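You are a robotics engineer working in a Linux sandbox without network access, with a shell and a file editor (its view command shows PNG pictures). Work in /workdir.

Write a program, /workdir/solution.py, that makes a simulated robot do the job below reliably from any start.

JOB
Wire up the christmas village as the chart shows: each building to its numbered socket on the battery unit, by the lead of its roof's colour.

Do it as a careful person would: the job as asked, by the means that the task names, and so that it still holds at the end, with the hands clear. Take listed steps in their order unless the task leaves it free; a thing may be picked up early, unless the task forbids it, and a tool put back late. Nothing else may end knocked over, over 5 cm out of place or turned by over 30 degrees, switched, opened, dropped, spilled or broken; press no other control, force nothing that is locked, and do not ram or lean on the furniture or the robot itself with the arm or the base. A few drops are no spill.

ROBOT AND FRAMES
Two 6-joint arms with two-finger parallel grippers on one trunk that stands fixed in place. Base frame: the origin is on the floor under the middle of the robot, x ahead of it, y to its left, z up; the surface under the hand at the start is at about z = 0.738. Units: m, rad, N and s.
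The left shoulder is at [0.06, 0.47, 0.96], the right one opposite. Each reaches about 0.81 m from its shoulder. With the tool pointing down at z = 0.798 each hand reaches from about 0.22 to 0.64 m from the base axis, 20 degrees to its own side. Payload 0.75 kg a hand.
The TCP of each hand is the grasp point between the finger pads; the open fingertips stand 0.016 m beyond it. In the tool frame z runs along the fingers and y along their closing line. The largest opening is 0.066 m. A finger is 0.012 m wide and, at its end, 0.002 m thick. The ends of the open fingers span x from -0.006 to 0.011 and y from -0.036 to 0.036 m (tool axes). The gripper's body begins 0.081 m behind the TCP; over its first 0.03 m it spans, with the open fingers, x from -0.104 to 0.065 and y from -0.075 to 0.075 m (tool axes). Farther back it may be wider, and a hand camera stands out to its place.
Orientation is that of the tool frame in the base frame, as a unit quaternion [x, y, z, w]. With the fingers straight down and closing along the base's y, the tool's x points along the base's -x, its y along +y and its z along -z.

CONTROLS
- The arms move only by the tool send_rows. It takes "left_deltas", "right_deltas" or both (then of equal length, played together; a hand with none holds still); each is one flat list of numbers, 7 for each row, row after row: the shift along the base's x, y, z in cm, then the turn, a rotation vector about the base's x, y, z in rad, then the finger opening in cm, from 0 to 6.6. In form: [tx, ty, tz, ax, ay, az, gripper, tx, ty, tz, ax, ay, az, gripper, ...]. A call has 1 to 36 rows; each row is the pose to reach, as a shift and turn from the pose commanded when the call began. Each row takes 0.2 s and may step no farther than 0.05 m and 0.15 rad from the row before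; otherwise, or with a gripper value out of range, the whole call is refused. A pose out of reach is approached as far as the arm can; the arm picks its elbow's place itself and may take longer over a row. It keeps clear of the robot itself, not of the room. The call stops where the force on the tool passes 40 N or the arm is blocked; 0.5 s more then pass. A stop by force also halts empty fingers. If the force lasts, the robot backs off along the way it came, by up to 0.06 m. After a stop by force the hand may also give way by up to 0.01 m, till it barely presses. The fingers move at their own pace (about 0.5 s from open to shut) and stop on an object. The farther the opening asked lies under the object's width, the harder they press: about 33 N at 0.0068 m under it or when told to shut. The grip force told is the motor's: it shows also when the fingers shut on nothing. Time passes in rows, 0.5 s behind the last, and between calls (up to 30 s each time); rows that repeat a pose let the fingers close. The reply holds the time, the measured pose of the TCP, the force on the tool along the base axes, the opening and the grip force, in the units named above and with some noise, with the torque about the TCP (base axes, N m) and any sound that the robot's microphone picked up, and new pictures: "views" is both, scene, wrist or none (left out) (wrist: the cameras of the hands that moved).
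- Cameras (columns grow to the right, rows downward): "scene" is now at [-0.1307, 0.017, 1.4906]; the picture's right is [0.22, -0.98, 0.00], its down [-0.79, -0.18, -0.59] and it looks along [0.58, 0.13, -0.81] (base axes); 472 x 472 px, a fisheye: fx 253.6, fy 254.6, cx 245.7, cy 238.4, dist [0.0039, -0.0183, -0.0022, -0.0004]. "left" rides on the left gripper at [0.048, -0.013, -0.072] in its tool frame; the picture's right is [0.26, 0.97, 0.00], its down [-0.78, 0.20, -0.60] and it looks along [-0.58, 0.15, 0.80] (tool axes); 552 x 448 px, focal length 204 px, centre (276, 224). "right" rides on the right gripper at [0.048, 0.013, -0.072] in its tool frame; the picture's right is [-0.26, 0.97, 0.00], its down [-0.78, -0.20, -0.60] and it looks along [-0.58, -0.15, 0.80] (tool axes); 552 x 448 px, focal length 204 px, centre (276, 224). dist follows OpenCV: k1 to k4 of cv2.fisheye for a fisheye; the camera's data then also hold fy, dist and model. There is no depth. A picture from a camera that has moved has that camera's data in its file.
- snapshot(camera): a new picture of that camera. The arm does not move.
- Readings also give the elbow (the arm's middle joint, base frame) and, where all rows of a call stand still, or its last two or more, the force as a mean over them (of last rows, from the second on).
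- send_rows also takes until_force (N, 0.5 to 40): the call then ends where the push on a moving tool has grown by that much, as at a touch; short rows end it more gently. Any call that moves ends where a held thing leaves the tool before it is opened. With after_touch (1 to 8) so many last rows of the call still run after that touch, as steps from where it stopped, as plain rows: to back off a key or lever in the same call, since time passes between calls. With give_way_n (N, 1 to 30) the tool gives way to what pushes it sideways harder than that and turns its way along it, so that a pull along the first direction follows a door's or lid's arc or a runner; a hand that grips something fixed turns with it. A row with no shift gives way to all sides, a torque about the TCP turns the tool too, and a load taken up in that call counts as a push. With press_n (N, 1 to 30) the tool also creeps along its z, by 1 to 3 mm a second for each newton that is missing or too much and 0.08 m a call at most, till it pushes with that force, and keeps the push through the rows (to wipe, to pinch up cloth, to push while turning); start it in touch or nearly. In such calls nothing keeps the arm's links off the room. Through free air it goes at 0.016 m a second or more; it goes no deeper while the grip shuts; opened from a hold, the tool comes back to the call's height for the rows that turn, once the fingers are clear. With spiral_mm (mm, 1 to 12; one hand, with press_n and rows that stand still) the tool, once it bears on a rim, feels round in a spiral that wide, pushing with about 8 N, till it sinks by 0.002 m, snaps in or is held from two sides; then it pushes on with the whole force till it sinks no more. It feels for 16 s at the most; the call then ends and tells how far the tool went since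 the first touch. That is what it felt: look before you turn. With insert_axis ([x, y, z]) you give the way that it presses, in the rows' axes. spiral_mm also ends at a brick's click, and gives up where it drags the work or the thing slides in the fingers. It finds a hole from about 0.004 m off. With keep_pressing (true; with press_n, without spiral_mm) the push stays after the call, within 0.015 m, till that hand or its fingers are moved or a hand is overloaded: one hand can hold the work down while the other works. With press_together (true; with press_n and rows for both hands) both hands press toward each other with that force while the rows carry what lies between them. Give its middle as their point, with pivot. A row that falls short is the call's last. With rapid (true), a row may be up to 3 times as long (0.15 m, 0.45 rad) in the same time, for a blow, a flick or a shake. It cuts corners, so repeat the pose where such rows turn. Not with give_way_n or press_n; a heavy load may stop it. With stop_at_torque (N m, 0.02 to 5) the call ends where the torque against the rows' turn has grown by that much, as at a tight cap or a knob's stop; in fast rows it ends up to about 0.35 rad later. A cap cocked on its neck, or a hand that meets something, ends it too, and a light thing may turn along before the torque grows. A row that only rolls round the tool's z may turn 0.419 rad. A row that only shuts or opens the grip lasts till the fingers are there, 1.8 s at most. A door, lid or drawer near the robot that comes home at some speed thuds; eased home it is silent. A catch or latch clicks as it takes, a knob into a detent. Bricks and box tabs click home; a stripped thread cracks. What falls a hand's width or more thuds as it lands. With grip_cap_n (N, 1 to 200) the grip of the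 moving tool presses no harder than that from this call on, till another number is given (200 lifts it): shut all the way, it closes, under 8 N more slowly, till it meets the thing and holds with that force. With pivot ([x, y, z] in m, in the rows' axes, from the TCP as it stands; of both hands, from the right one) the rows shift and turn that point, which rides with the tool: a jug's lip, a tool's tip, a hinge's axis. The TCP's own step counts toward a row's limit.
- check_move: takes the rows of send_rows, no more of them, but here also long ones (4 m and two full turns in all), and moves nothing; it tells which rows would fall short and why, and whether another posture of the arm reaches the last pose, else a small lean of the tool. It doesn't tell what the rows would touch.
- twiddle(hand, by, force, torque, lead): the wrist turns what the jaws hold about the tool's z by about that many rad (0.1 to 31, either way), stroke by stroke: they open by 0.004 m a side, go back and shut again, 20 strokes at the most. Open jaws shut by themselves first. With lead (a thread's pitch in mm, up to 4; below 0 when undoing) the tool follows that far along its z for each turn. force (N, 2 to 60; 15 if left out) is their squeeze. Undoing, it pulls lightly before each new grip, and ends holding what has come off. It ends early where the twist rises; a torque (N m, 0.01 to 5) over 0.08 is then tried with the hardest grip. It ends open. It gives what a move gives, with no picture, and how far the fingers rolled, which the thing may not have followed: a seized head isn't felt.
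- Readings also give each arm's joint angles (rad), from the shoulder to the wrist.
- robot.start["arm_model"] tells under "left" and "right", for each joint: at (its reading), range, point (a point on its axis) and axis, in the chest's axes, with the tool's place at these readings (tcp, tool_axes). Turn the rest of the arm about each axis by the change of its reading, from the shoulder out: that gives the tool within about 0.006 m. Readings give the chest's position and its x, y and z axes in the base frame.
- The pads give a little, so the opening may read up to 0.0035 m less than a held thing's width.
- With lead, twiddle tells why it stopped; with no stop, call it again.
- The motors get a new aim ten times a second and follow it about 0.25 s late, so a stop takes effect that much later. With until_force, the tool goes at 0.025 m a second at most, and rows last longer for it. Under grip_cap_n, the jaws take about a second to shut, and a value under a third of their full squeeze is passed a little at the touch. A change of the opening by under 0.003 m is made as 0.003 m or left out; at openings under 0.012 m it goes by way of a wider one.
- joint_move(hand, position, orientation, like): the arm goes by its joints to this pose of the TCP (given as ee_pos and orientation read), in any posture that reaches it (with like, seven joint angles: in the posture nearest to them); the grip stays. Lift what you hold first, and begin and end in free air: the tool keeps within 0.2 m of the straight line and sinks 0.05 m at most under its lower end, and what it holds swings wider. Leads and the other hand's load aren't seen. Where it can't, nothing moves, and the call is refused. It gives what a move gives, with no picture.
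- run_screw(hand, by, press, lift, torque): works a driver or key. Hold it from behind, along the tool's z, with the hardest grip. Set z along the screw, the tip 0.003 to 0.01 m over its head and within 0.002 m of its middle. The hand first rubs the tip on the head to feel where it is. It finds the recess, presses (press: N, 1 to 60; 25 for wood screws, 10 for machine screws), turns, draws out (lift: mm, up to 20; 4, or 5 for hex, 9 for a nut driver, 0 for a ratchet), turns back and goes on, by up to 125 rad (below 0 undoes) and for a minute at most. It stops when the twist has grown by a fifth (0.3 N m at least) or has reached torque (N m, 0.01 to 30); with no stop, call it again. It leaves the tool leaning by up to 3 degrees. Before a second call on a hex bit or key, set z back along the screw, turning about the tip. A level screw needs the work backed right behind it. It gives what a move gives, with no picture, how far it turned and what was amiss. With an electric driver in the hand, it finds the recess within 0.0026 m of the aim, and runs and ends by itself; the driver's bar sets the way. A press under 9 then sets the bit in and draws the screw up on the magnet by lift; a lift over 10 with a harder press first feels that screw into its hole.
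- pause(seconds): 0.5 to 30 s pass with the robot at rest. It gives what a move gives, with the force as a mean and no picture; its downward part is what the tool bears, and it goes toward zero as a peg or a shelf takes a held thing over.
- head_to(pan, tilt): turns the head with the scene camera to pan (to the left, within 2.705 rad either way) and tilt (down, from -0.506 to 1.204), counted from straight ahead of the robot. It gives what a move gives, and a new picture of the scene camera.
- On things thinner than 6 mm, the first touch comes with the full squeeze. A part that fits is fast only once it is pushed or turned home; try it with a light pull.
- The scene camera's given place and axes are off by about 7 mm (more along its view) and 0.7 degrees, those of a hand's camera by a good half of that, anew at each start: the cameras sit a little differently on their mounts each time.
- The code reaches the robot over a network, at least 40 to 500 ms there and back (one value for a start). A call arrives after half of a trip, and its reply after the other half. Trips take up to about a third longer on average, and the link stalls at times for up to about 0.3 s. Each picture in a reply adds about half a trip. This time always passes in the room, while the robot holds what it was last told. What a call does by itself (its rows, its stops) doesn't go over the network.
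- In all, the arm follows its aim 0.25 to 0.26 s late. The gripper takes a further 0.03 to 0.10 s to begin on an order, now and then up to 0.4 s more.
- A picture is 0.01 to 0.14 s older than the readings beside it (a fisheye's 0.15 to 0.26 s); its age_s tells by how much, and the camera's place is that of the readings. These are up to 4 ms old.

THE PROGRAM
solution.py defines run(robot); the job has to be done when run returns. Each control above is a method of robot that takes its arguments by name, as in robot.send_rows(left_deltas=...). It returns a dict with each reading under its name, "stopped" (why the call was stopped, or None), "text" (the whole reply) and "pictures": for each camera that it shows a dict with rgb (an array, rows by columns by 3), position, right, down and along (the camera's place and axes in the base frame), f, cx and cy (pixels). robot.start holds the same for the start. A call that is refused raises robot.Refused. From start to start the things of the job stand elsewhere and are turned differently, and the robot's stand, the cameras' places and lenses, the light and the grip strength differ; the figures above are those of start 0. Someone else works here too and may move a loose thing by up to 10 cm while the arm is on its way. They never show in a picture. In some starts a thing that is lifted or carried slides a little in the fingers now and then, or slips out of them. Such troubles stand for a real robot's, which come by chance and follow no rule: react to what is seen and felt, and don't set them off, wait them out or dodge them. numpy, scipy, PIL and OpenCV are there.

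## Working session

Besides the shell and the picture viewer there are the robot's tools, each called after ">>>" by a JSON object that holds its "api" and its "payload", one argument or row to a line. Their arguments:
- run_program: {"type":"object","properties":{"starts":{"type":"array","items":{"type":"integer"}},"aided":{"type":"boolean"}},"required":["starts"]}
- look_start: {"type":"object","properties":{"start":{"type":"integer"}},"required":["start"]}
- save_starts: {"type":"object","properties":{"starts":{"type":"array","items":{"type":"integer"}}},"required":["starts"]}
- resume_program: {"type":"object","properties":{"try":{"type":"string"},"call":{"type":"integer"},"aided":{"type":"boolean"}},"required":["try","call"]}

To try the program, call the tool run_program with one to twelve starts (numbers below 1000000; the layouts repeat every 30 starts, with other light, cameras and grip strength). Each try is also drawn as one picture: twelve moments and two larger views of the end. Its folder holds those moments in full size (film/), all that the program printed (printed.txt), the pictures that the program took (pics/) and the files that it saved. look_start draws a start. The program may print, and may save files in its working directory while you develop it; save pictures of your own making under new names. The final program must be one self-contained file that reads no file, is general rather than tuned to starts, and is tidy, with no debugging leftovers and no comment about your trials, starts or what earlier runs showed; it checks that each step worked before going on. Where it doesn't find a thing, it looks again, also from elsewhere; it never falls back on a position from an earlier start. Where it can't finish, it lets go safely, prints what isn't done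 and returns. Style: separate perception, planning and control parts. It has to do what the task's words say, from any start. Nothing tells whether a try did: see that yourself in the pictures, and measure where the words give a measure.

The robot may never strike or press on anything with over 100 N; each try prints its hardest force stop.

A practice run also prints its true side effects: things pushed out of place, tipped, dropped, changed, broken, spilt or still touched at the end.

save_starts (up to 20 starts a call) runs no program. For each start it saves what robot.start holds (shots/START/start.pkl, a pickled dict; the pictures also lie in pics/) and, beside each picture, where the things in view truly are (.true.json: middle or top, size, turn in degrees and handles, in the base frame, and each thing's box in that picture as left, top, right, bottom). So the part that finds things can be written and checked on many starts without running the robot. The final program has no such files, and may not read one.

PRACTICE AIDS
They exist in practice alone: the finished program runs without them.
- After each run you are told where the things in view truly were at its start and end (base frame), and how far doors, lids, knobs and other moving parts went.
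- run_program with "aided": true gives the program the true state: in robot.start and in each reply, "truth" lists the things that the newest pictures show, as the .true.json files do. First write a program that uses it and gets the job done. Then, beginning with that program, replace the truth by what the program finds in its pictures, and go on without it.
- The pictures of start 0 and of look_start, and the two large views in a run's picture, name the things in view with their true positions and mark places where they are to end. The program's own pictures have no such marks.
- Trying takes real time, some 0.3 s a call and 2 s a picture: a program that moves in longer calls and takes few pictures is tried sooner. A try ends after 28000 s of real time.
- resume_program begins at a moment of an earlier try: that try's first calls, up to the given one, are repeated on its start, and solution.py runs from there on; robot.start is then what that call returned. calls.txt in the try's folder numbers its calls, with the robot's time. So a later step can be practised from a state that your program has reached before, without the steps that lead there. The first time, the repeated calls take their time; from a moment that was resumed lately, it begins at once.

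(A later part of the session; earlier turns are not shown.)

```bash
cd /workdir && wc -l src/*.py && cat src/00_header.py src/10_geometry.py src/20_model.py src/30_cameras.py
```

```text
   17 src/00_header.py
  157 src/10_geometry.py
  148 src/20_model.py
  196 src/30_cameras.py
   74 src/32_unit.py
   84 src/33_buildings.py
  154 src/34_plugs.py
   19 src/35_sockets.py
  118 src/40_planning.py
  171 src/42_grasps.py
  169 src/50_control.py
  177 src/55_handling.py
  158 src/58_survey.py
   80 src/60_job.py
 1722 total
"""Wire up the christmas village as its chart shows.

The head camera finds the battery unit. Each arm then calibrates its joints and its camera on
the unit's markings, and the hand cameras read the chart and find the buildings and the plugs.
Every lead goes into its building first and into its numbered socket afterwards.

Parts: geometry, models, perception, planning, control, the job. Units: m, rad, N.
"""
from collections import Counter
from dataclasses import dataclass, field, replace
from functools import cached_property, lru_cache
from itertools import combinations, product

import cv2
import numpy as np
from scipy.optimize import least_squares
from scipy.spatial.transform import Rotation
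# ----------------------------------------------------------------------------
# Geometry and kinematics
# ----------------------------------------------------------------------------

UP = np.array([0.0, 0.0, 1.0])
SIDE = {"left": 1.0, "right": -1.0}
JOINTS = [0, 1, 3, 4, 5, 6]                 # the moving ones of the seven readings
UPPER_ARM = np.array([0.05955, 0.0, 0.3])
FOREARM = 0.3
WRIST_TO_TCP = 0.1997
WRIST_REACH = 0.604
TOOL_IN_WRIST = np.array([[0.0, 0, 1], [0, 1, 0], [-1, 0, 0]])


def unit(v):
    v = np.asarray(v, float)
    return v / np.linalg.norm(v, axis=-1, keepdims=True)


def turn(rotvec):
    return cv2.Rodrigues(np.asarray(rotvec, float))[0]


def rotvec_of(matrix):
    return Rotation.from_matrix(matrix).as_rotvec()


def heading(yaw):
    return np.array([np.cos(yaw), np.sin(yaw), 0.0])


def yaw_of(v):
    return float(np.arctan2(v[1], v[0]))


def wrap(angle):
    return (angle + np.pi) % (2 * np.pi) - np.pi


def angle_between(a, b):
    return float(np.arccos(np.clip(unit(a) @ unit(b), -1, 1)))


def frame_from(z, x):
    """The rotation with this z axis whose x axis is nearest to the given one."""
    z = unit(z)
    x = unit(x - z * (x @ z))
    return np.column_stack([x, np.cross(z, x), z])


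class Pose:
    """A rigid frame: origin p, axes in the columns of R."""

    def __init__(self, p, R=None):
        self.p = np.array(p, float)
        self.R = np.eye(3) if R is None else np.array(R, float)

    @staticmethod
    def level(p, yaw):
        return Pose(p, turn(UP * yaw))

    def __mul__(self, other):
        return Pose(self.p + self.R @ other.p, self.R @ other.R)

    def inverse(self):
        return Pose(-self.R.T @ self.p, self.R.T)

    def to_world(self, points):
        return np.asarray(points, float) @ self.R.T + self.p

    def to_local(self, points):
        return (np.asarray(points, float) - self.p) @ self.R

    def shifted(self, by):
        return Pose(self.p + by, self.R)

    def toward(self, other, share):
        """The pose that lies this share of the way to the other one."""
        return Pose(self.p + share * (other.p - self.p),
                    turn(share * rotvec_of(other.R @ self.R.T)) @ self.R)

    @property
    def yaw(self):
        return yaw_of(self.R[:, 0])


class Kinematics:
    """Waist, shoulder, elbow and a spherical wrist."""

    def __init__(self, hand, model, chest):
        self.sign = -SIDE[hand]
        self.shoulder = np.array(model["point"][1]) + np.round(chest, 3)
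        self.limits = np.array(model["range"])[JOINTS]

    def chain(self, q):
        """The tool's pose, and each joint's axis and place."""
        s = self.sign
        waist = turn([0, 0, s * q[0]])
        upper = waist @ turn([0, q[1], 0])
        fore = upper @ turn([0, q[2] - np.pi / 2, 0])
        rolled = fore @ turn([s * q[3], 0, 0])
        bent = rolled @ turn([0, q[4], 0])
        elbow = self.shoulder + upper @ UPPER_ARM
        wrist = elbow + fore[:, 0] * FOREARM
        tool = Pose(wrist + bent[:, 0] * WRIST_TO_TCP, bent @ turn([s * q[5], 0, 0]) @ TOOL_IN_WRIST)
        axes = [s * UP, waist[:, 1], waist[:, 1], s * fore[:, 0], rolled[:, 1], s * bent[:, 0]]
        places = [self.shoulder, self.shoulder, elbow, wrist, wrist, wrist]
        return tool, np.array(axes), np.array(places)

    def forward(self, q):
        return self.chain(q)[0]

    def jacobian(self, q, point):
        """How a point that rides with the tool moves with each joint (3 x 6)."""
        _, axes, places = self.chain(q)
        return np.cross(axes, point - places).T

    def _reach(self, point, tip):
        """Waist, shoulder and elbow that bring a tip (in the forearm's frame) nearest to a point."""
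        v = point - self.shoulder
        out = np.sqrt(max(v[0]**2 + v[1]**2 - tip[1]**2, 1e-6))
        upper, fore = np.linalg.norm(UPPER_ARM), np.hypot(tip[0], tip[2])
        span = np.clip(np.hypot(out, v[2]), abs(upper - fore) + 0.01, upper + fore - 0.001)
        rise = np.arctan2(v[2], out) + np.arccos((upper**2 + span**2 - fore**2) / (2 * upper * span))
        fold = np.arccos((span**2 - upper**2 - fore**2) / (2 * upper * fore))
        slant = np.arctan2(UPPER_ARM[2], UPPER_ARM[0])
        return [self.sign * (yaw_of(v) - np.arctan2(tip[1], out)), slant - rise,
                fold + np.arctan2(tip[2], tip[0]) - slant + np.pi / 2]

    def placed(self, point, wrist):
        """The posture with these wrist angles that brings the TCP nearest to a point."""
        hand = turn([self.sign * wrist[0], 0, 0]) @ turn([0, wrist[1], 0])[:, 0]
        return np.r_[self._reach(point, hand * WRIST_TO_TCP + [FOREARM, 0, 0]), wrist]

    def stretch(self, pose):
        """How far the wrist is from the shoulder."""
        return np.linalg.norm(pose.p - pose.R[:, 2] * WRIST_TO_TCP - self.shoulder)

    def postures(self, pose):
        """The two elbow-up postures that reach a pose (none if out of reach), limits aside."""
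        s = self.sign
        if not 0.15 < self.stretch(pose) < WRIST_REACH:
            return []
        arm = self._reach(pose.p - pose.R[:, 2] * WRIST_TO_TCP, [FOREARM, 0, 0])
        fore = turn(UP * s * arm[0]) @ turn([0, arm[1] + arm[2] - np.pi / 2, 0])
        m = fore.T @ pose.R @ TOOL_IN_WRIST.T
        bend = np.arccos(np.clip(m[0, 0], -1, 1))
        return [np.array([*arm, s * np.arctan2(k * m[1, 0], -k * m[2, 0]), k * bend,
                          s * np.arctan2(k * m[0, 1], k * m[0, 2])]) for k in (1, -1)]

    def nearest(self, pose, like):
        """The posture for a pose that continues from the given one."""
        found = [like + wrap(q - like) for q in self.postures(pose)]
        return min(found, key=lambda q: np.abs(q - like).sum(), default=None)

    def margin(self, q):
        return float(np.minimum(q - self.limits[:, 0], self.limits[:, 1] - q).min())
# ----------------------------------------------------------------------------
# Models of the hand and of the things
# ----------------------------------------------------------------------------

TABLE_GUESS = 0.74                          # only to begin the search for the true height
SOCKETS = 6
SOCKET_PITCH = 0.04
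RING_RADIUS, HOLE_RADIUS = 0.0092, 0.0035
DIGIT_OFFSET = -0.029                       # from a socket toward the unit's front
UNIT_HEIGHT, BASE_HEIGHT, HOUSE_HEIGHT, CHART_HEIGHT = 0.036, 0.018, 0.16, 0.3
CHART_SLOPE = np.radians(55)
PLUG_RADIUS, BODY_HALF, PLUG_HALF = 0.006, 0.013, 0.023     # pin and cord sleeve end at PLUG_HALF
COLOURS = {"red": (0.95, 0.29, 0.28), "orange": (1.1, 0.65, 0.35), "yellow": (1.15, 1.08, 0.48),
           "green": (0.4, 0.74, 0.42), "blue": (0.38, 0.57, 0.94), "purple": (0.62, 0.4, 0.78)}   # shares of white
WIDE_OPEN = 0.066

# Cross-sections in the tool frame: z, x from, x to, y from, y to (fingers: y from the pad).
FINGER = np.array([[0.0155, -0.0015, 0.0085, 0, 0.002], [-0.042, -0.0135, 0.022, 0, 0.023],
                   [-0.055, -0.016, 0.030, 0, 0.027], [-0.081, -0.010, 0.024, 0, 0.027]])
HAND_PARTS = [[[-0.081, -0.030, 0.035, -0.075, 0.075], [-0.115, -0.030, 0.035, -0.075, 0.075]],
              [[-0.095, -0.103, -0.030, -0.022, 0.022], [-0.135, -0.118, -0.030, -0.022, 0.022]],
              [[-0.070, 0.040, 0.056, -0.028, 0.028], [-0.082, 0.035, 0.067, -0.028, 0.028],
               [-0.100, 0.035, 0.060, -0.028, 0.028]],
              [[-0.115, -0.050, 0.035, -0.035, 0.035], [-0.235, -0.055, 0.035, -0.035, 0.035]]]


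def finger_sections(opening, side):
    return np.c_[FINGER[:, :3], side * (FINGER[:, 3:] + opening / 2)]


def outline_points(sections, step):
    """Points all over the skin of a body that is given by rectangular cross-sections."""
    def spread(a, b):
        return np.linspace(a, b, 2 + int(np.max(np.abs(b - a)) / step))

    sections, points = np.array(sections), []
    for near, far in zip(sections, sections[1:]):
        for z, x0, x1, y0, y1 in spread(near, far):
            points += [(x, y, z) for x in spread(x0, x1) for y in spread(y0, y1)
                       if x in (x0, x1) or y in (y0, y1) or z == sections[0, 0]]
    return np.array(points)


@lru_cache(maxsize=None)
def hand_points(opening):
    fingers = [outline_points(finger_sections(opening, side), 0.008) for side in (1, -1)]
    return np.vstack(fingers + [outline_points(part, 0.018) for part in HAND_PARTS])


@dataclass
class Block:
    """An upright obstacle: its extent along x and y of a level frame, and its top's height."""
    frame: Pose
    x: tuple
    y: tuple
    top: float

    def beside(self, points):
        local = self.frame.to_local(points)[..., :2]
        return np.maximum([self.x[0], self.y[0]] - local, local - [self.x[1], self.y[1]])

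    def covers(self, points, margin=0.0):
        return self.beside(points).max(-1) < margin

    def distance(self, points):
        gaps = np.concatenate([self.beside(points), points[..., 2:] - self.top], -1)
        return np.linalg.norm(np.maximum(gaps, 0), axis=-1) + np.minimum(gaps.max(-1), 0)


def socket_places():
    """The sockets in the battery unit's frame (x to its back, y to its left), number 1 first."""
    return np.outer((SOCKETS - 1) / 2 - np.arange(SOCKETS), [0, SOCKET_PITCH, 0])


def mark_places():
    """The rings and then the digits, in the battery unit's frame."""
    return np.vstack([socket_places(), socket_places() + [DIGIT_OFFSET, 0, 0]])


@dataclass(eq=False)
class Plug:
    colour: str
    middle: np.ndarray
    axis: np.ndarray                                # toward the pin
    score: float = 0.0

    def carried(self, frame):
        """The plug in the outer frame, where it is given in this one."""
        return Plug(self.colour, frame.to_world(self.middle), frame.R @ self.axis, self.score)

    @property
    def tip(self):
        return self.middle + PLUG_HALF * self.axis

    def block(self):
        return Block(Pose.level(self.middle, yaw_of(self.axis)), (-0.02, 0.02), (-0.004, 0.004), self.middle[2] + 0.004)


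@dataclass(frozen=True)
class End:
    """One of the twelve connections to make."""
    colour: str
    at_unit: bool

    def __str__(self):
        return f"{self.colour} lead at the {'battery unit' if self.at_unit else 'building'}"


@dataclass
class Village:
    """What is known of the things on the table."""
    table: float = TABLE_GUESS
    unit: Pose = None                               # on top, in the middle of the row of sockets
    buildings: dict = field(default_factory=dict)   # by colour: at the socket, x toward the house
    chart: list = None                              # the colour for each of the unit's sockets
    loose: list = field(default_factory=list)       # plugs, as they were last seen lying
    seated: set = field(default_factory=set)        # ends

    def socket(self, end):
        if end.at_unit:
            return self.unit * Pose(socket_places()[self.chart.index(end.colour)])
        return self.buildings[end.colour]

    def flats(self):
        """What a plug can lie on."""
        return [Block(self.unit, (-1, 1), (-1, 1), self.table),
                Block(self.unit, (-0.044, 0.036), (-0.125, 0.125), self.table + UNIT_HEIGHT),
                *(Block(frame, (-0.022, 0.102), (-0.05, 0.05), self.table + BASE_HEIGHT)
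                  for frame in self.buildings.values())]

    def uprights(self):
        """The houses, the seated plugs and the chart."""
        row = Pose([np.median([frame.p[0] for frame in self.buildings.values()]), 0, 0])
        sockets = [self.socket(end) for end in self.seated]
        width = (-PLUG_RADIUS, PLUG_RADIUS)
        return [*(Block(frame, (0.03, 0.102), (-0.046, 0.046), self.table + HOUSE_HEIGHT)
                  for frame in self.buildings.values()),
                *(Block(socket, width, width, socket.p[2] + BODY_HALF + PLUG_HALF) for socket in sockets),
                Block(row, (0.15, 1), (-1, 1), self.table + CHART_HEIGHT)]

    def blocks(self):
        """All obstacles; until the buildings are found, generous steps over where they may be."""
        if self.buildings:
            return self.flats() + self.uprights()
        ahead = Pose([self.unit.p[0] if self.unit else 0.4, 0, 0])
        return [Block(ahead, (-1, 1), (-1, 1), self.table + 0.07),
                Block(ahead, (0.06, 1), (-1, 1), self.table + HOUSE_HEIGHT + 0.01),
                Block(ahead, (0.22, 1), (-1, 1), self.table + CHART_HEIGHT)]
# ----------------------------------------------------------------------------
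# Perception: pictures and calibration
# ----------------------------------------------------------------------------

def tint(rgb):
    """Colours on a scale on which a change of hue counts for more than light and shade."""
    level = np.log(rgb + 15)
    return level - 0.55 * level.mean(-1, keepdims=True)


def hue(rgb):
    red, green, blue = np.moveaxis(np.asarray(rgb), -1, 0)
    return np.arctan2(np.sqrt(3) * (green - blue), 2 * red - green - blue)


def colour_name(ratio):
    """The lead colour that is nearest in hue to a colour, given in shares of white."""
    return min(COLOURS, key=lambda name: abs(wrap(hue(ratio) - hue(COLOURS[name]))))


def coloured(ratio, name):
    """Which of these colours, given in shares of white, are of a lead's colour."""
    return ((abs(wrap(hue(ratio) - hue(COLOURS[name]))) < np.radians(25 if name in ("green", "purple") else 12))
            & (np.ptp(ratio, axis=-1) > 0.5 * np.ptp(COLOURS[name])))


class Calibration:
    """How far an arm's joints and its camera's mount are off from what is read."""
    SPREAD = np.array([0.03, 0.015, 0.015, 0.06, 0.06, 0.06] + [0.004] * 3 + [0.007] * 3)

    def __init__(self, kinematics):
        self.kinematics = kinematics
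        self.values = np.zeros(12)
        self.white = np.full(3, 200.0)

    @property
    def offsets(self):
        return self.values[:6]

    @property
    def mount(self):
        return Pose(self.values[6:9], turn(self.values[9:]))

    def true(self, angles, read):
        """Where a frame on the hand is that is read so at these joint readings."""
        forward = self.kinematics.forward
        return forward(angles + self.offsets) * forward(angles).inverse() * read


class Lens:
    def __init__(self, picture):
        self.size = np.array(picture["rgb"].shape[1::-1])
        self.focal = np.array([picture["f"], picture.get("fy", picture["f"])])
        self.centre = np.array([picture["cx"], picture["cy"]]) - 0.5
        self.fisheye = picture["dist"] if picture.get("model") == "fisheye" else None

    def pixels(self, local):
        if self.fisheye is None:
            return self.centre + self.focal * local[..., :2] / np.maximum(local[..., 2:], 1e-3)
        off = np.maximum(np.linalg.norm(local[..., :2], axis=-1, keepdims=True), 1e-9)
        angle = np.arctan2(off, local[..., 2:])
        bent = angle * np.polyval([*self.fisheye[::-1], 1], angle**2)
        return self.centre + self.focal * local[..., :2] * bent / off

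    def free_of_fingers(self, mount, opening, margin=0.002):
        """A mask of the pixels that the fingers leave free."""
        mask = np.ones(self.size[::-1], np.uint8)
        for side in (1, -1):
            sections = finger_sections(opening, side) + margin * np.array([1, -1, 1, -side, side])
            for k in range(len(sections) - 1):
                local = mount.to_local(outline_points(sections[k:k + 2], 0.01))
                pixels = self.pixels(local[local[:, 2] > 0.003])
                cv2.fillConvexPoly(mask, cv2.convexHull(pixels.astype(np.int32)), 0)
        return mask


def camera_pose(picture):
    axes = np.column_stack([picture["right"], picture["down"], picture["along"]])
    return Pose(picture["position"], Rotation.from_matrix(axes).as_matrix())


class View:
    """A picture and where it was taken from; a hand's view follows that hand's calibration."""

    def __init__(self, picture, calibration=None, angles=None, free=None):
        self.rgb = picture["rgb"].astype(np.float32)
        self.lens = Lens(picture)
        self.read = camera_pose(picture)
        self.calibration, self.angles = calibration, angles
        self.free = np.ones(self.rgb.shape[:2], np.uint8) if free is None else free

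    @property
    def camera(self):
        if self.calibration is None:
            return self.read
        return self.calibration.true(self.angles, self.read) * self.calibration.mount

    @property
    def white(self):
        return self.calibration.white

    @cached_property
    def tint(self):
        return tint(self.rgb)

    def shows(self, points):
        return sample(self.free, self.pixels(points).reshape(1, -1, 2), cv2.BORDER_CONSTANT).all()

    def pixels(self, points):
        return self.lens.pixels(self.camera.to_local(points))


def sample(image, pixels, border=cv2.BORDER_REPLICATE):
    """The image's values at a two-dimensional array of pixels."""
    return cv2.remap(image, np.clip(pixels, -9, 9999).astype(np.float32), None, cv2.INTER_LINEAR, borderMode=border)


class Patch:
    """A view laid flat onto a plane: rows run along the plane's x, columns along its y."""

    def __init__(self, view, plane, half_x, half_y, cell):
        self.plane, self.cell = plane, cell
        self.middle = np.round(np.array([half_x, half_y]) / cell).astype(int)
        self.points = self.place(np.moveaxis(np.indices(2 * self.middle + 1), 0, -1))
        pixels = view.pixels(self.points)
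        self.rgb = sample(view.rgb, pixels)
        self.seen = sample(view.free, pixels, cv2.BORDER_CONSTANT) > 0

    def place(self, cells):
        return self.plane.p + (np.asarray(cells) - self.middle) * self.cell @ self.plane.R[:, :2].T

    def cells(self, points):
        return self.plane.to_local(points)[..., :2] / self.cell + self.middle

    def stencil(self, radius, yaw=0.0):
        """The x and y of a square of cells about its middle, in axes turned by yaw."""
        n = int(np.ceil(radius / self.cell))
        x, y = np.mgrid[-n:n + 1, -n:n + 1] * self.cell
        return x * np.cos(yaw) + y * np.sin(yaw), y * np.cos(yaw) - x * np.sin(yaw)


def likeness(image, pattern):
    """The normalised correlation of a pattern with an image, at each of the image's cells."""
    padded = np.pad(image, [(n // 2, n // 2) for n in pattern.shape], mode="edge")
    return cv2.matchTemplate(padded.astype(np.float32), pattern.astype(np.float32), cv2.TM_CCOEFF_NORMED)


def mean_over(image, shape):
    """The image's mean over a shape that is laid on each cell."""
    return cv2.filter2D(image.astype(np.float32), -1, (shape / shape.sum()).astype(np.float32),
                        borderType=cv2.BORDER_REPLICATE)


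def peaks(score, least, apart):
    """The cells of the local maxima, best first."""
    highest = cv2.dilate(score, np.ones((2 * apart + 1,) * 2, np.uint8))
    cells = np.argwhere((score >= highest) & (score > least))
    return cells[np.argsort(-score[tuple(cells.T)])]


@dataclass
class Sighting:
    """Where a view shows some named marks that lie at one height over the table."""
    view: View
    names: list
    height: float
    places: np.ndarray

    def __post_init__(self):
        self.pixels = self.view.pixels(self.places)


def adjust(sightings, table):
    """Fit calibrations, table height and marks to all sightings; the calibrations are updated.

    Returns the table's height, the marks' places by name, and each sighting's misfit in pixels.
    """
    calibrations = list(dict.fromkeys(s.view.calibration for s in sightings))
    marks = {name: np.r_[place[:2], s.height] for s in sightings for name, place in zip(s.names, s.places)}
    rows = [[list(marks).index(name) for name in s.names] for s in sightings]
    first, count = np.array(list(marks.values())), 12 * len(calibrations)

    def apply(x):
        for calibration, values in zip(calibrations, x[:count].reshape(-1, 12)):
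            calibration.values = values * Calibration.SPREAD
        return first + np.c_[x[count + 1:].reshape(-1, 2) * 0.01, np.full(len(first), table + x[count] * 0.01)]

    def misfits(x):
        places = apply(x)
        return [(s.view.pixels(places[row]) - s.pixels).ravel() for s, row in zip(sightings, rows)]

    start = np.concatenate([c.values / Calibration.SPREAD for c in calibrations] + [np.zeros(1 + 2 * len(first))])
    best = least_squares(lambda x: np.concatenate(misfits(x) + [x[:count + 1]]), start,
                         loss="soft_l1", f_scale=1.0, xtol=1e-5, ftol=1e-5).x
    return (table + best[count] * 0.01, dict(zip(marks, apply(best))),
            np.array([np.sqrt(np.mean(m**2)) for m in misfits(best)]))
```

```bash
cd /workdir && cat src/32_unit.py src/33_buildings.py
```

```text
# ----------------------------------------------------------------------------
# Perception: the battery unit
# ----------------------------------------------------------------------------

def find_unit_roughly(view, table):
    """The dark green box with white marks, in a view of the whole table."""
    patch = Patch(view, Pose([0.45, 0, table + UNIT_HEIGHT]), 0.4, 0.6, 0.004)
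    red, green, _ = np.moveaxis(patch.rgb, -1, 0)
    greenish = np.clip((green - red) / (green + red + 20), -0.15, 0.1)
    pale = patch.rgb.min(-1)
    ground = cv2.morphologyEx(pale, cv2.MORPH_OPEN, np.ones((7, 7), np.uint8))
    marked = (pale - ground) / (pale + ground + 20)
    best = (0.2, None)
    for yaw in np.radians(np.arange(-88, 92, 4)):
        x, y = patch.stencil(0.16, yaw)
        inside = (abs(x + 0.005) < 0.04) & (abs(y) < 0.125)
        around = (abs(x + 0.012) < 0.07) & (abs(y) < 0.15) & ~inside
        marks = (abs(x + 0.014) < 0.024) & (abs(y) < 0.11) & (np.cos(2 * np.pi * y / SOCKET_PITCH) < -0.3)
        score = (mean_over(greenish, inside) - mean_over(greenish, around)
                 + mean_over(marked, marks) - mean_over(marked, inside & ~marks))
        if score.max() > best[0]:
            best = (score.max(), Pose.level(patch.place(np.unravel_index(score.argmax(), score.shape)), yaw))
    return best[1]


def find_rings(patch):
    """The places of the white rings round empty sockets."""
    radius = np.hypot(*patch.stencil(RING_RADIUS + 0.003))
    ring = cv2.GaussianBlur(((radius > HOLE_RADIUS) & (radius < RING_RADIUS)).astype(np.float32), (0, 0), 1)
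    pale = patch.rgb.min(-1)
    contrast = mean_over(pale, ring) / (mean_over(pale, radius < HOLE_RADIUS) + 5)
    score = likeness(pale, ring) * patch.seen * (contrast > 1.15)
    return patch.place(peaks(score, 0.55, int(0.012 / patch.cell))[:20])


def white_middle(view, frame, half_x, half_y):
    """The middle of the white mark that lies in a window, or None if it isn't wholly there."""
    patch = Patch(view, frame, half_x, half_y, 0.0004)
    pale = patch.rgb.min(-1)
    rim = np.ones(pale.shape, bool)
    rim[2:-2, 2:-2] = False
    terms = np.dstack([*np.indices(pale.shape), np.ones(pale.shape)])
    lift = pale - terms @ np.linalg.lstsq(terms[rim], pale[rim], rcond=None)[0]
    top = np.percentile(lift, 97)
    weight = np.clip(lift / max(top, 1) - 0.35, 0, 0.3)
    if top < 20 or not patch.seen.all() or weight[rim].mean() > 0.004:
        return None
    return np.tensordot(weight / weight.sum(), patch.points, 2)


def sight_unit(view, rough):
    """The rings and digits of the whole, empty battery unit, looked for about a rough pose."""
    rings = find_rings(Patch(view, rough, 0.12, 0.22, 0.001))
    for ends in combinations(rings, 2):
        first, last = sorted(ends, key=lambda p: -rough.to_local(p)[1])
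        scale = np.linalg.norm(first - last) / ((SOCKETS - 1) * SOCKET_PITCH)
        gaps = np.linalg.norm(np.linspace(first, last, SOCKETS)[:, None] - rings, axis=-1)
        if not 0.8 < scale < 1.25 or gaps.min(1).max() > 0.006:
            continue
        yaw = yaw_of(first - last) - np.pi / 2
        found = {}
        for number, ring in enumerate(rings[gaps.argmin(1)], 1):
            digit = ring + heading(yaw) * DIGIT_OFFSET * scale
            found["ring", number] = white_middle(view, Pose.level(ring, yaw), 0.0125 * scale, 0.014 * scale)
            found["digit", number] = white_middle(view, Pose.level(digit, yaw), 0.0145 * scale, 0.015 * scale)
        found = {name: place for name, place in found.items() if place is not None}
        if len(found) >= SOCKETS:
            return Sighting(view, list(found), UNIT_HEIGHT, np.array(list(found.values())))
    return None


def unit_from_marks(marks):
    rings = np.array([marks["ring", number] for number in range(1, SOCKETS + 1)])
    return Pose.level(rings.mean(0), yaw_of(socket_places()[:, 1] @ rings) - np.pi / 2)
# ----------------------------------------------------------------------------
# Perception: the buildings and the chart
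# ----------------------------------------------------------------------------

def find_holes(patch):
    """The places of small, round, dark holes in something white, the clearest first."""
    x, y = patch.stencil(0.009)
    radius, bearing = np.hypot(x, y), np.arctan2(y, x)
    pale, bright = patch.rgb.min(-1), patch.rgb.max(-1)
    rim = (radius > HOLE_RADIUS + 0.002) & (radius < 0.008)
    sectors = np.array([mean_over(pale, rim & (np.cos(bearing - a) > 0.9)) for a in np.arange(8) * np.pi / 4])
    score = (sectors.min(0) - mean_over(bright, radius < HOLE_RADIUS - 0.0013)) / (mean_over(bright, rim) + 25)
    return patch.place(peaks(score * (mean_over(patch.seen, rim) > 0.99), 0.15, int(0.012 / patch.cell)))


def dark_middle(view, place):
    """The middle of the hole that lies about this place."""
    for _ in range(2):
        patch = Patch(view, Pose(place), 0.006, 0.006, 0.0002)
        grey, radius = patch.rgb.mean(-1), np.linalg.norm(patch.points - place, axis=-1)
        light, dark = np.median(grey[(radius > 0.0055) & (radius < 0.0075)]), np.percentile(grey, 5)
        weight = np.clip((light - grey) / max(light - dark, 1) - 0.3, 0, 0.3) * (radius < 0.0055) + 1e-9
        place = np.tensordot(weight / weight.sum(), patch.points, 2)
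    return place


def base_yaw(view, hole):
    """The turn of a building, from the edges of the part of its base that lies before the house."""
    patch = Patch(view, Pose(hole), 0.08, 0.08, 0.001)
    pale = cv2.GaussianBlur(cv2.morphologyEx(patch.rgb.min(-1), cv2.MORPH_CLOSE,
                                             cv2.getStructuringElement(cv2.MORPH_ELLIPSE, (9, 9))), (0, 0), 1.5)
    slopes = np.dstack(np.gradient(pale)) * patch.seen[..., None]

    def outline(yaw):
        x, y, _ = np.moveaxis(Pose.level(hole, yaw).to_local(patch.points), -1, 0)
        along, across = slopes @ heading(yaw)[:2], slopes @ heading(yaw + np.pi / 2)[:2]
        edges = [(along, -x, abs(y) < 0.04, 0.026), (-across, y, abs(x + 0.003) < 0.024, 0.044),
                 (across, -y, abs(x + 0.003) < 0.024, 0.044)]
        return sum(np.convolve(np.histogram(out[part], 24, (least, least + 0.024), weights=rise[part])[0],
                               [1, 2, 1]).max() for rise, out, part, least in edges)

    return max(np.radians(np.arange(-44, 45, 2)), key=outline)


@dataclass
class BuildingSeen:
    view: View
    frame: Pose
    white: np.ndarray
    colour: str


def find_buildings(view, middle, half_x, half_y):
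    """The buildings about a place on the bases' level: a hole in a white base, a roof behind it."""
    found = []
    for hole in find_holes(Patch(view, Pose(middle), half_x, half_y, 0.001)):
        around = Patch(view, Pose(hole), 0.014, 0.014, 0.001)
        white = np.median(around.rgb, (0, 1))
        plain = np.abs(around.rgb - white).max(-1) < 0.15 * white.max()
        if (plain & around.seen).mean() < 0.72 or white.min() < 0.55 * white.max():
            continue
        hole = dark_middle(view, hole)
        frame = Pose.level(hole, base_yaw(view, hole))
        slope = Patch(view, frame * Pose([0.044, 0, 0.064], turn([0, -np.pi / 4, 0])), 0.005, 0.034, 0.001)
        shares = {name: np.mean(coloured(slope.rgb / white, name) & slope.seen) for name in COLOURS}
        if slope.seen.mean() > 0.7 and max(shares.values()) > 0.12:
            found.append(BuildingSeen(view, frame, white, max(shares, key=shares.get)))
    return found


def read_chart(view, middle):
    """The colours of the chart's rows from socket 1 down, read off the drawn plugs and roofs, or None."""
    patch = Patch(view, Pose(middle, turn([0, -CHART_SLOPE, 0])), 0.24, 0.4, 0.002)
    paper = cv2.morphologyEx(patch.rgb, cv2.MORPH_CLOSE, np.ones((17, 17), np.uint8)) + 1
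    ratio, pale = cv2.blur(patch.rgb / paper, (9, 3)), paper / view.white
    spots = peaks(np.ptp(ratio, axis=-1) * patch.seen * (pale.min(-1) > 0.75 * pale.max(-1)), 0.12, 7)[:60]
    readings = Counter()
    for top, bottom in product(spots, spots):
        height, slant = top - bottom
        gaps = np.linalg.norm((np.linspace(top, bottom, SOCKETS)[:, None] - spots) * [1, 0.5], axis=-1)
        if 55 < height < 130 and abs(slant) < 0.35 * height and gaps.min(1).max() < 3.5:
            readings[tuple(colour_name(ratio[tuple(spot)]) for spot in spots[gaps.argmin(1)])] += 1
    return next((list(colours) for colours, count in readings.most_common()
                 if count > 1 and set(colours) == set(COLOURS)), None)
```

```bash
cd /workdir && cat src/34_plugs.py src/35_sockets.py
```

```text
# ----------------------------------------------------------------------------
# Perception: the plugs
# ----------------------------------------------------------------------------

def plug_outline():
    """Points round a plug's coloured part: x toward the pin, y, a rim's height, the outward x and y."""
    def rim(x, y):
        return x, y, np.sqrt(PLUG_RADIUS**2 - y**2), np.sign(x), 0

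    half = ([(x, PLUG_RADIUS, 0, 0, 1) for x in np.linspace(-0.0115, 0.0115, 12)]
            + [(x, 0.0042 + 0.15 * (x + BODY_HALF), 0, 0, 1) for x in np.linspace(-0.0215, -0.0155, 5)]
            + [rim(BODY_HALF, y) for y in np.linspace(0.0005, 0.0048, 5)]
            + [rim(-BODY_HALF, 0.0052)] * 2)
    return np.vstack([half, np.multiply(half, [1, -1, 1, 1, -1])])


OUTLINE = np.array([[*row, 0.3 * row[0]] for row in plug_outline()])
OUTLINE_IN_HAND = np.array([[*row, row[0] - 0.003 * row[3]] for row in plug_outline() if not -0.012 < row[0] < 0.007])
LEAST_PLUG_SCORE, SURE_PLUG_SCORE = 0.2, 0.45
SCATTER = np.vstack([np.zeros(5), np.random.default_rng(0).uniform(-1, 1, (300, 5))])


def outline_scores(lens, tints, middles, axes, outline, gap):
    """How well the pictures show a plug at each of many poses, given in the camera's frame."""
    x, y, rim, out_x, out_y, core_x = outline.T
    behind = np.sum(middles * axes, -1, keepdims=True)
    facing = unit(behind * axes - middles)
    frames = np.stack([axes, np.cross(facing, axes), facing], 1)
    z = rim * np.sign((x + behind) * out_x)
    spots = [(x + gap * out_x, y + gap * out_y), (x - gap * out_x, y - gap * out_y), (core_x, 0.3 * y)]
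    pixels = [lens.pixels(middles[:, None] + np.stack(np.broadcast_arrays(*spot, z), -1) @ frames) for spot in spots]
    scores = []
    for image in tints:
        outer, inner, core = (sample(image, part) for part in pixels)
        outside, inside = np.linalg.norm(outer - core, axis=-1), np.linalg.norm(inner - core, axis=-1)
        scores.append(np.mean((outside - inside) / (outside + inside + 0.1), -1))
    return np.mean(scores, 0)


def fit_plug(lens, tints, guess, shifts, swings, gaps, outline=OUTLINE):
    """Move a plug, in the camera's frame, onto its outline in the pictures, in ever finer steps.

    The rows of shifts (up to three) and swings (up to two) tell how far its middle and axis may move.
    """
    middle, axis, scale = guess.middle, guess.axis, 1.0
    for gap in gaps:
        middles = middle + scale * SCATTER[:, :len(shifts)] @ shifts
        axes = unit(axis + scale * SCATTER[:, 3:3 + len(swings)] @ swings)
        scores = outline_scores(lens, tints, middles, axes, outline, gap)
        best = np.argsort(-scores)[:4]
        middle, axis, scale = middles[best].mean(0), unit(axes[best].mean(0)), scale * 0.55
    return Plug(guess.colour, middle, axis, float(scores[best].mean()))


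def judged(view, plug):
    """The plug with its colour, and a score from 0 to 1 for a plain, vivid body, a sleeve and a bare pin."""
    facing = np.cross(plug.axis, np.cross(view.camera.p - plug.middle, plug.axis))
    patch = Patch(view, Pose(plug.middle, frame_from(facing, plug.axis)), 0.03, 0.03, 0.001)
    x, y = patch.stencil(0.0295)
    body, pin = (abs(x) < 0.0105) & (abs(y) < 0.0035), (abs(x - 0.0195) < 0.003) & (abs(y) < 0.0015)
    tints, ratio, colour = tint(patch.rgb), patch.rgb / view.white, np.median(patch.rgb[body], 0)
    unlike, vivid = np.linalg.norm(tints - tint(colour), axis=-1), np.ptp(ratio, axis=-1) / (ratio.max(-1) + 0.1)
    flanks = min(np.median(unlike[(abs(x) < 0.012) & (abs(y - side) < 0.0025)]) for side in (-0.01, 0.01)) + 1e-3
    plain = 1 - (np.percentile(unlike[body], 60) + 0.02) / flanks
    sleeve = 1 - np.percentile(unlike[(abs(x + 0.0185) < 0.003) & (abs(y) < 0.0015)], 30) / flanks
    surroundings = tint(Patch(view, Pose(plug.middle), 0.12, 0.12, 0.008).rgb)
    rare = np.percentile(np.linalg.norm(surroundings - tint(colour), axis=-1), 10)
    name = colour_name(colour / view.white)
    strong = np.ptp(colour / view.white) / np.ptp(COLOURS[name]) if name else 0
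    bare = 1 - np.percentile(vivid[pin], 30) / (np.median(vivid[body]) + 1e-3)
    proud = min(np.linalg.norm(tints[pin] - np.median(tints[np.roll(pin, side, 1)], 0), axis=-1).mean()
                for side in (-6, 6))
    cues = np.array([plug.score, plain, sleeve, rare, bare, proud, strong])
    score = np.clip(cues / [0.5, 0.75, 0.7, 0.22, 0.65, 0.4, 0.75], 0, 1).prod()
    out = Plug(name, plug.middle, plug.axis, float(score)); out.cues = cues
    return out


def find_blobs(patch, white):
    """The places of coloured spots that are thicker than a cord."""
    ground = cv2.medianBlur(patch.rgb.astype(np.uint8), 27).astype(np.float32)
    ratio = patch.rgb / white
    strength = np.linalg.norm(tint(patch.rgb) - tint(ground), axis=-1) * (np.ptp(ratio, axis=-1) > 0.1)
    thick = cv2.morphologyEx(strength, cv2.MORPH_OPEN, cv2.getStructuringElement(cv2.MORPH_ELLIPSE, (5, 5)))
    return patch.place(peaks(cv2.GaussianBlur(thick, (0, 0), 3) * patch.seen, 0.06, 6))


def lying_plug(view, place):
    """The likeliest plug that lies level about this place, in any direction."""
    camera, lens, tints = view.camera, view.lens, [view.tint]
    grid = np.array(list(product(np.linspace(-0.016, 0.016, 9), (-0.003, 0, 0.003), [0])))
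    frames = [Pose.level(place, yaw) for yaw in np.radians(np.arange(0, 360, 15))]
    middles = camera.to_local(np.vstack([frame.to_world(grid) for frame in frames]))
    axes = np.repeat([frame.R[:, 0] @ camera.R for frame in frames], len(grid), 0)
    scores = outline_scores(lens, tints, middles, axes, OUTLINE, 0.0025)
    gaps, found = np.linspace(0.0022, min(0.002, 1.3 * middles[0, 2] / lens.focal[0]), 4), []
    least = max(0.15, 0.6 * scores.max())
    while not found or (len(found) < 5 and found[-1].score < 0.7 and scores.max() > least):
        guess = Plug(None, middles[scores.argmax()], axes[scores.argmax()])
        scores[(axes @ guess.axis > 0.5) & (np.linalg.norm(middles - guess.middle, axis=1) < 0.007)] = -1
        plug = fit_plug(lens, tints, guess, 0.004 * camera.R[:2], [0.25 * np.cross(camera.R[2], guess.axis)], gaps)
        found.append(judged(view, plug.carried(camera)))
    return max(found, key=lambda plug: plug.score)


def resting_place(view, place, village):
    """Where a plug lies that is seen in the direction of this place; None if something upright is there."""
    eye = view.camera.p

    def on_ray(height):
        return eye + np.multiply.outer((height - eye[2]) / (place[2] - eye[2]), place - eye)

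    top = max(flat.top for flat in village.flats() if flat.covers(on_ray(flat.top + PLUG_RADIUS)))
    ray = on_ray(top + np.arange(PLUG_RADIUS, 0.09, 0.004))
    return ray[0] if all(block.distance(ray).min() > 0.003 for block in village.uprights()) else None


def in_plain_sight(view, place):
    down = place - view.camera.p
    around = place + 0.018 * np.array([heading(yaw) for yaw in np.arange(6) * np.pi / 3])
    return np.hypot(*down[:2]) < -down[2] and view.shows(around)


def find_plugs(view, village):
    """The loose plugs under a hand's camera."""
    below = np.r_[view.camera.p[:2], village.table + PLUG_RADIUS]
    radius = view.camera.p[2] - below[2]
    found = []
    for blob in find_blobs(Patch(view, Pose(below), radius, radius, 0.0015), view.white):
        place = resting_place(view, blob, village) if in_plain_sight(view, blob) else None
        if place is not None:
            found.append(lying_plug(view, place))
    return [plug for plug in found if plug.score > LEAST_PLUG_SCORE
            and plug is max((other for other in found if np.linalg.norm(other.middle - plug.middle) < 0.011),
                            key=lambda other: other.score)]


def refind_plug(view, plug):
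    """A closer look at a plug that was seen before; None if it isn't there."""
    across = np.cross(UP, plug.axis)
    for aside in (0, 0.008, -0.008):
        found = lying_plug(view, plug.middle + aside * across)
        if found.colour == plug.colour and found.score > LEAST_PLUG_SCORE:
            return found
    return None


def held_plug(views, mount, guess):
    """How far a plug of known slant sticks out of the fingers, in the tool's frame."""
    lens, tints = views[0].lens, [view.tint for view in views]
    plug = guess.carried(mount.inverse())
    plug = fit_plug(lens, tints, plug, np.array([0.008 * plug.axis, 0.0025 * mount.R[1]]), np.zeros((0, 3)),
                    (0.0015, 0.0012, 0.0009, 0.0007, 0.0006, 0.0006), OUTLINE_IN_HAND)
    return plug.carried(mount)
# ----------------------------------------------------------------------------
# Perception: a socket from close by
# ----------------------------------------------------------------------------

def sight_hole(view, place, within):
    """The middle of the empty socket that lies within this distance of a place, or None."""
    holes = find_holes(Patch(view, Pose(place), within + 0.012, within + 0.012, 0.0007))
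    holes = [hole for hole in holes if np.linalg.norm(hole - place) < within]
    return dark_middle(view, holes[0]) if holes else None


def crossing(rays, height):
    """The place where lines of sight (eye, place seen) meet, given its height roughly."""
    rows, values = [0.08 * UP[None]], [[0.08 * height]]
    for eye, seen in rays:
        along = unit(seen - eye)
        rows.append((np.eye(3) - np.outer(along, along)) * 0.1 / np.linalg.norm(seen - eye))
        values.append(rows[-1] @ eye)
    return np.linalg.lstsq(np.vstack(rows), np.concatenate(values), rcond=None)[0]
```

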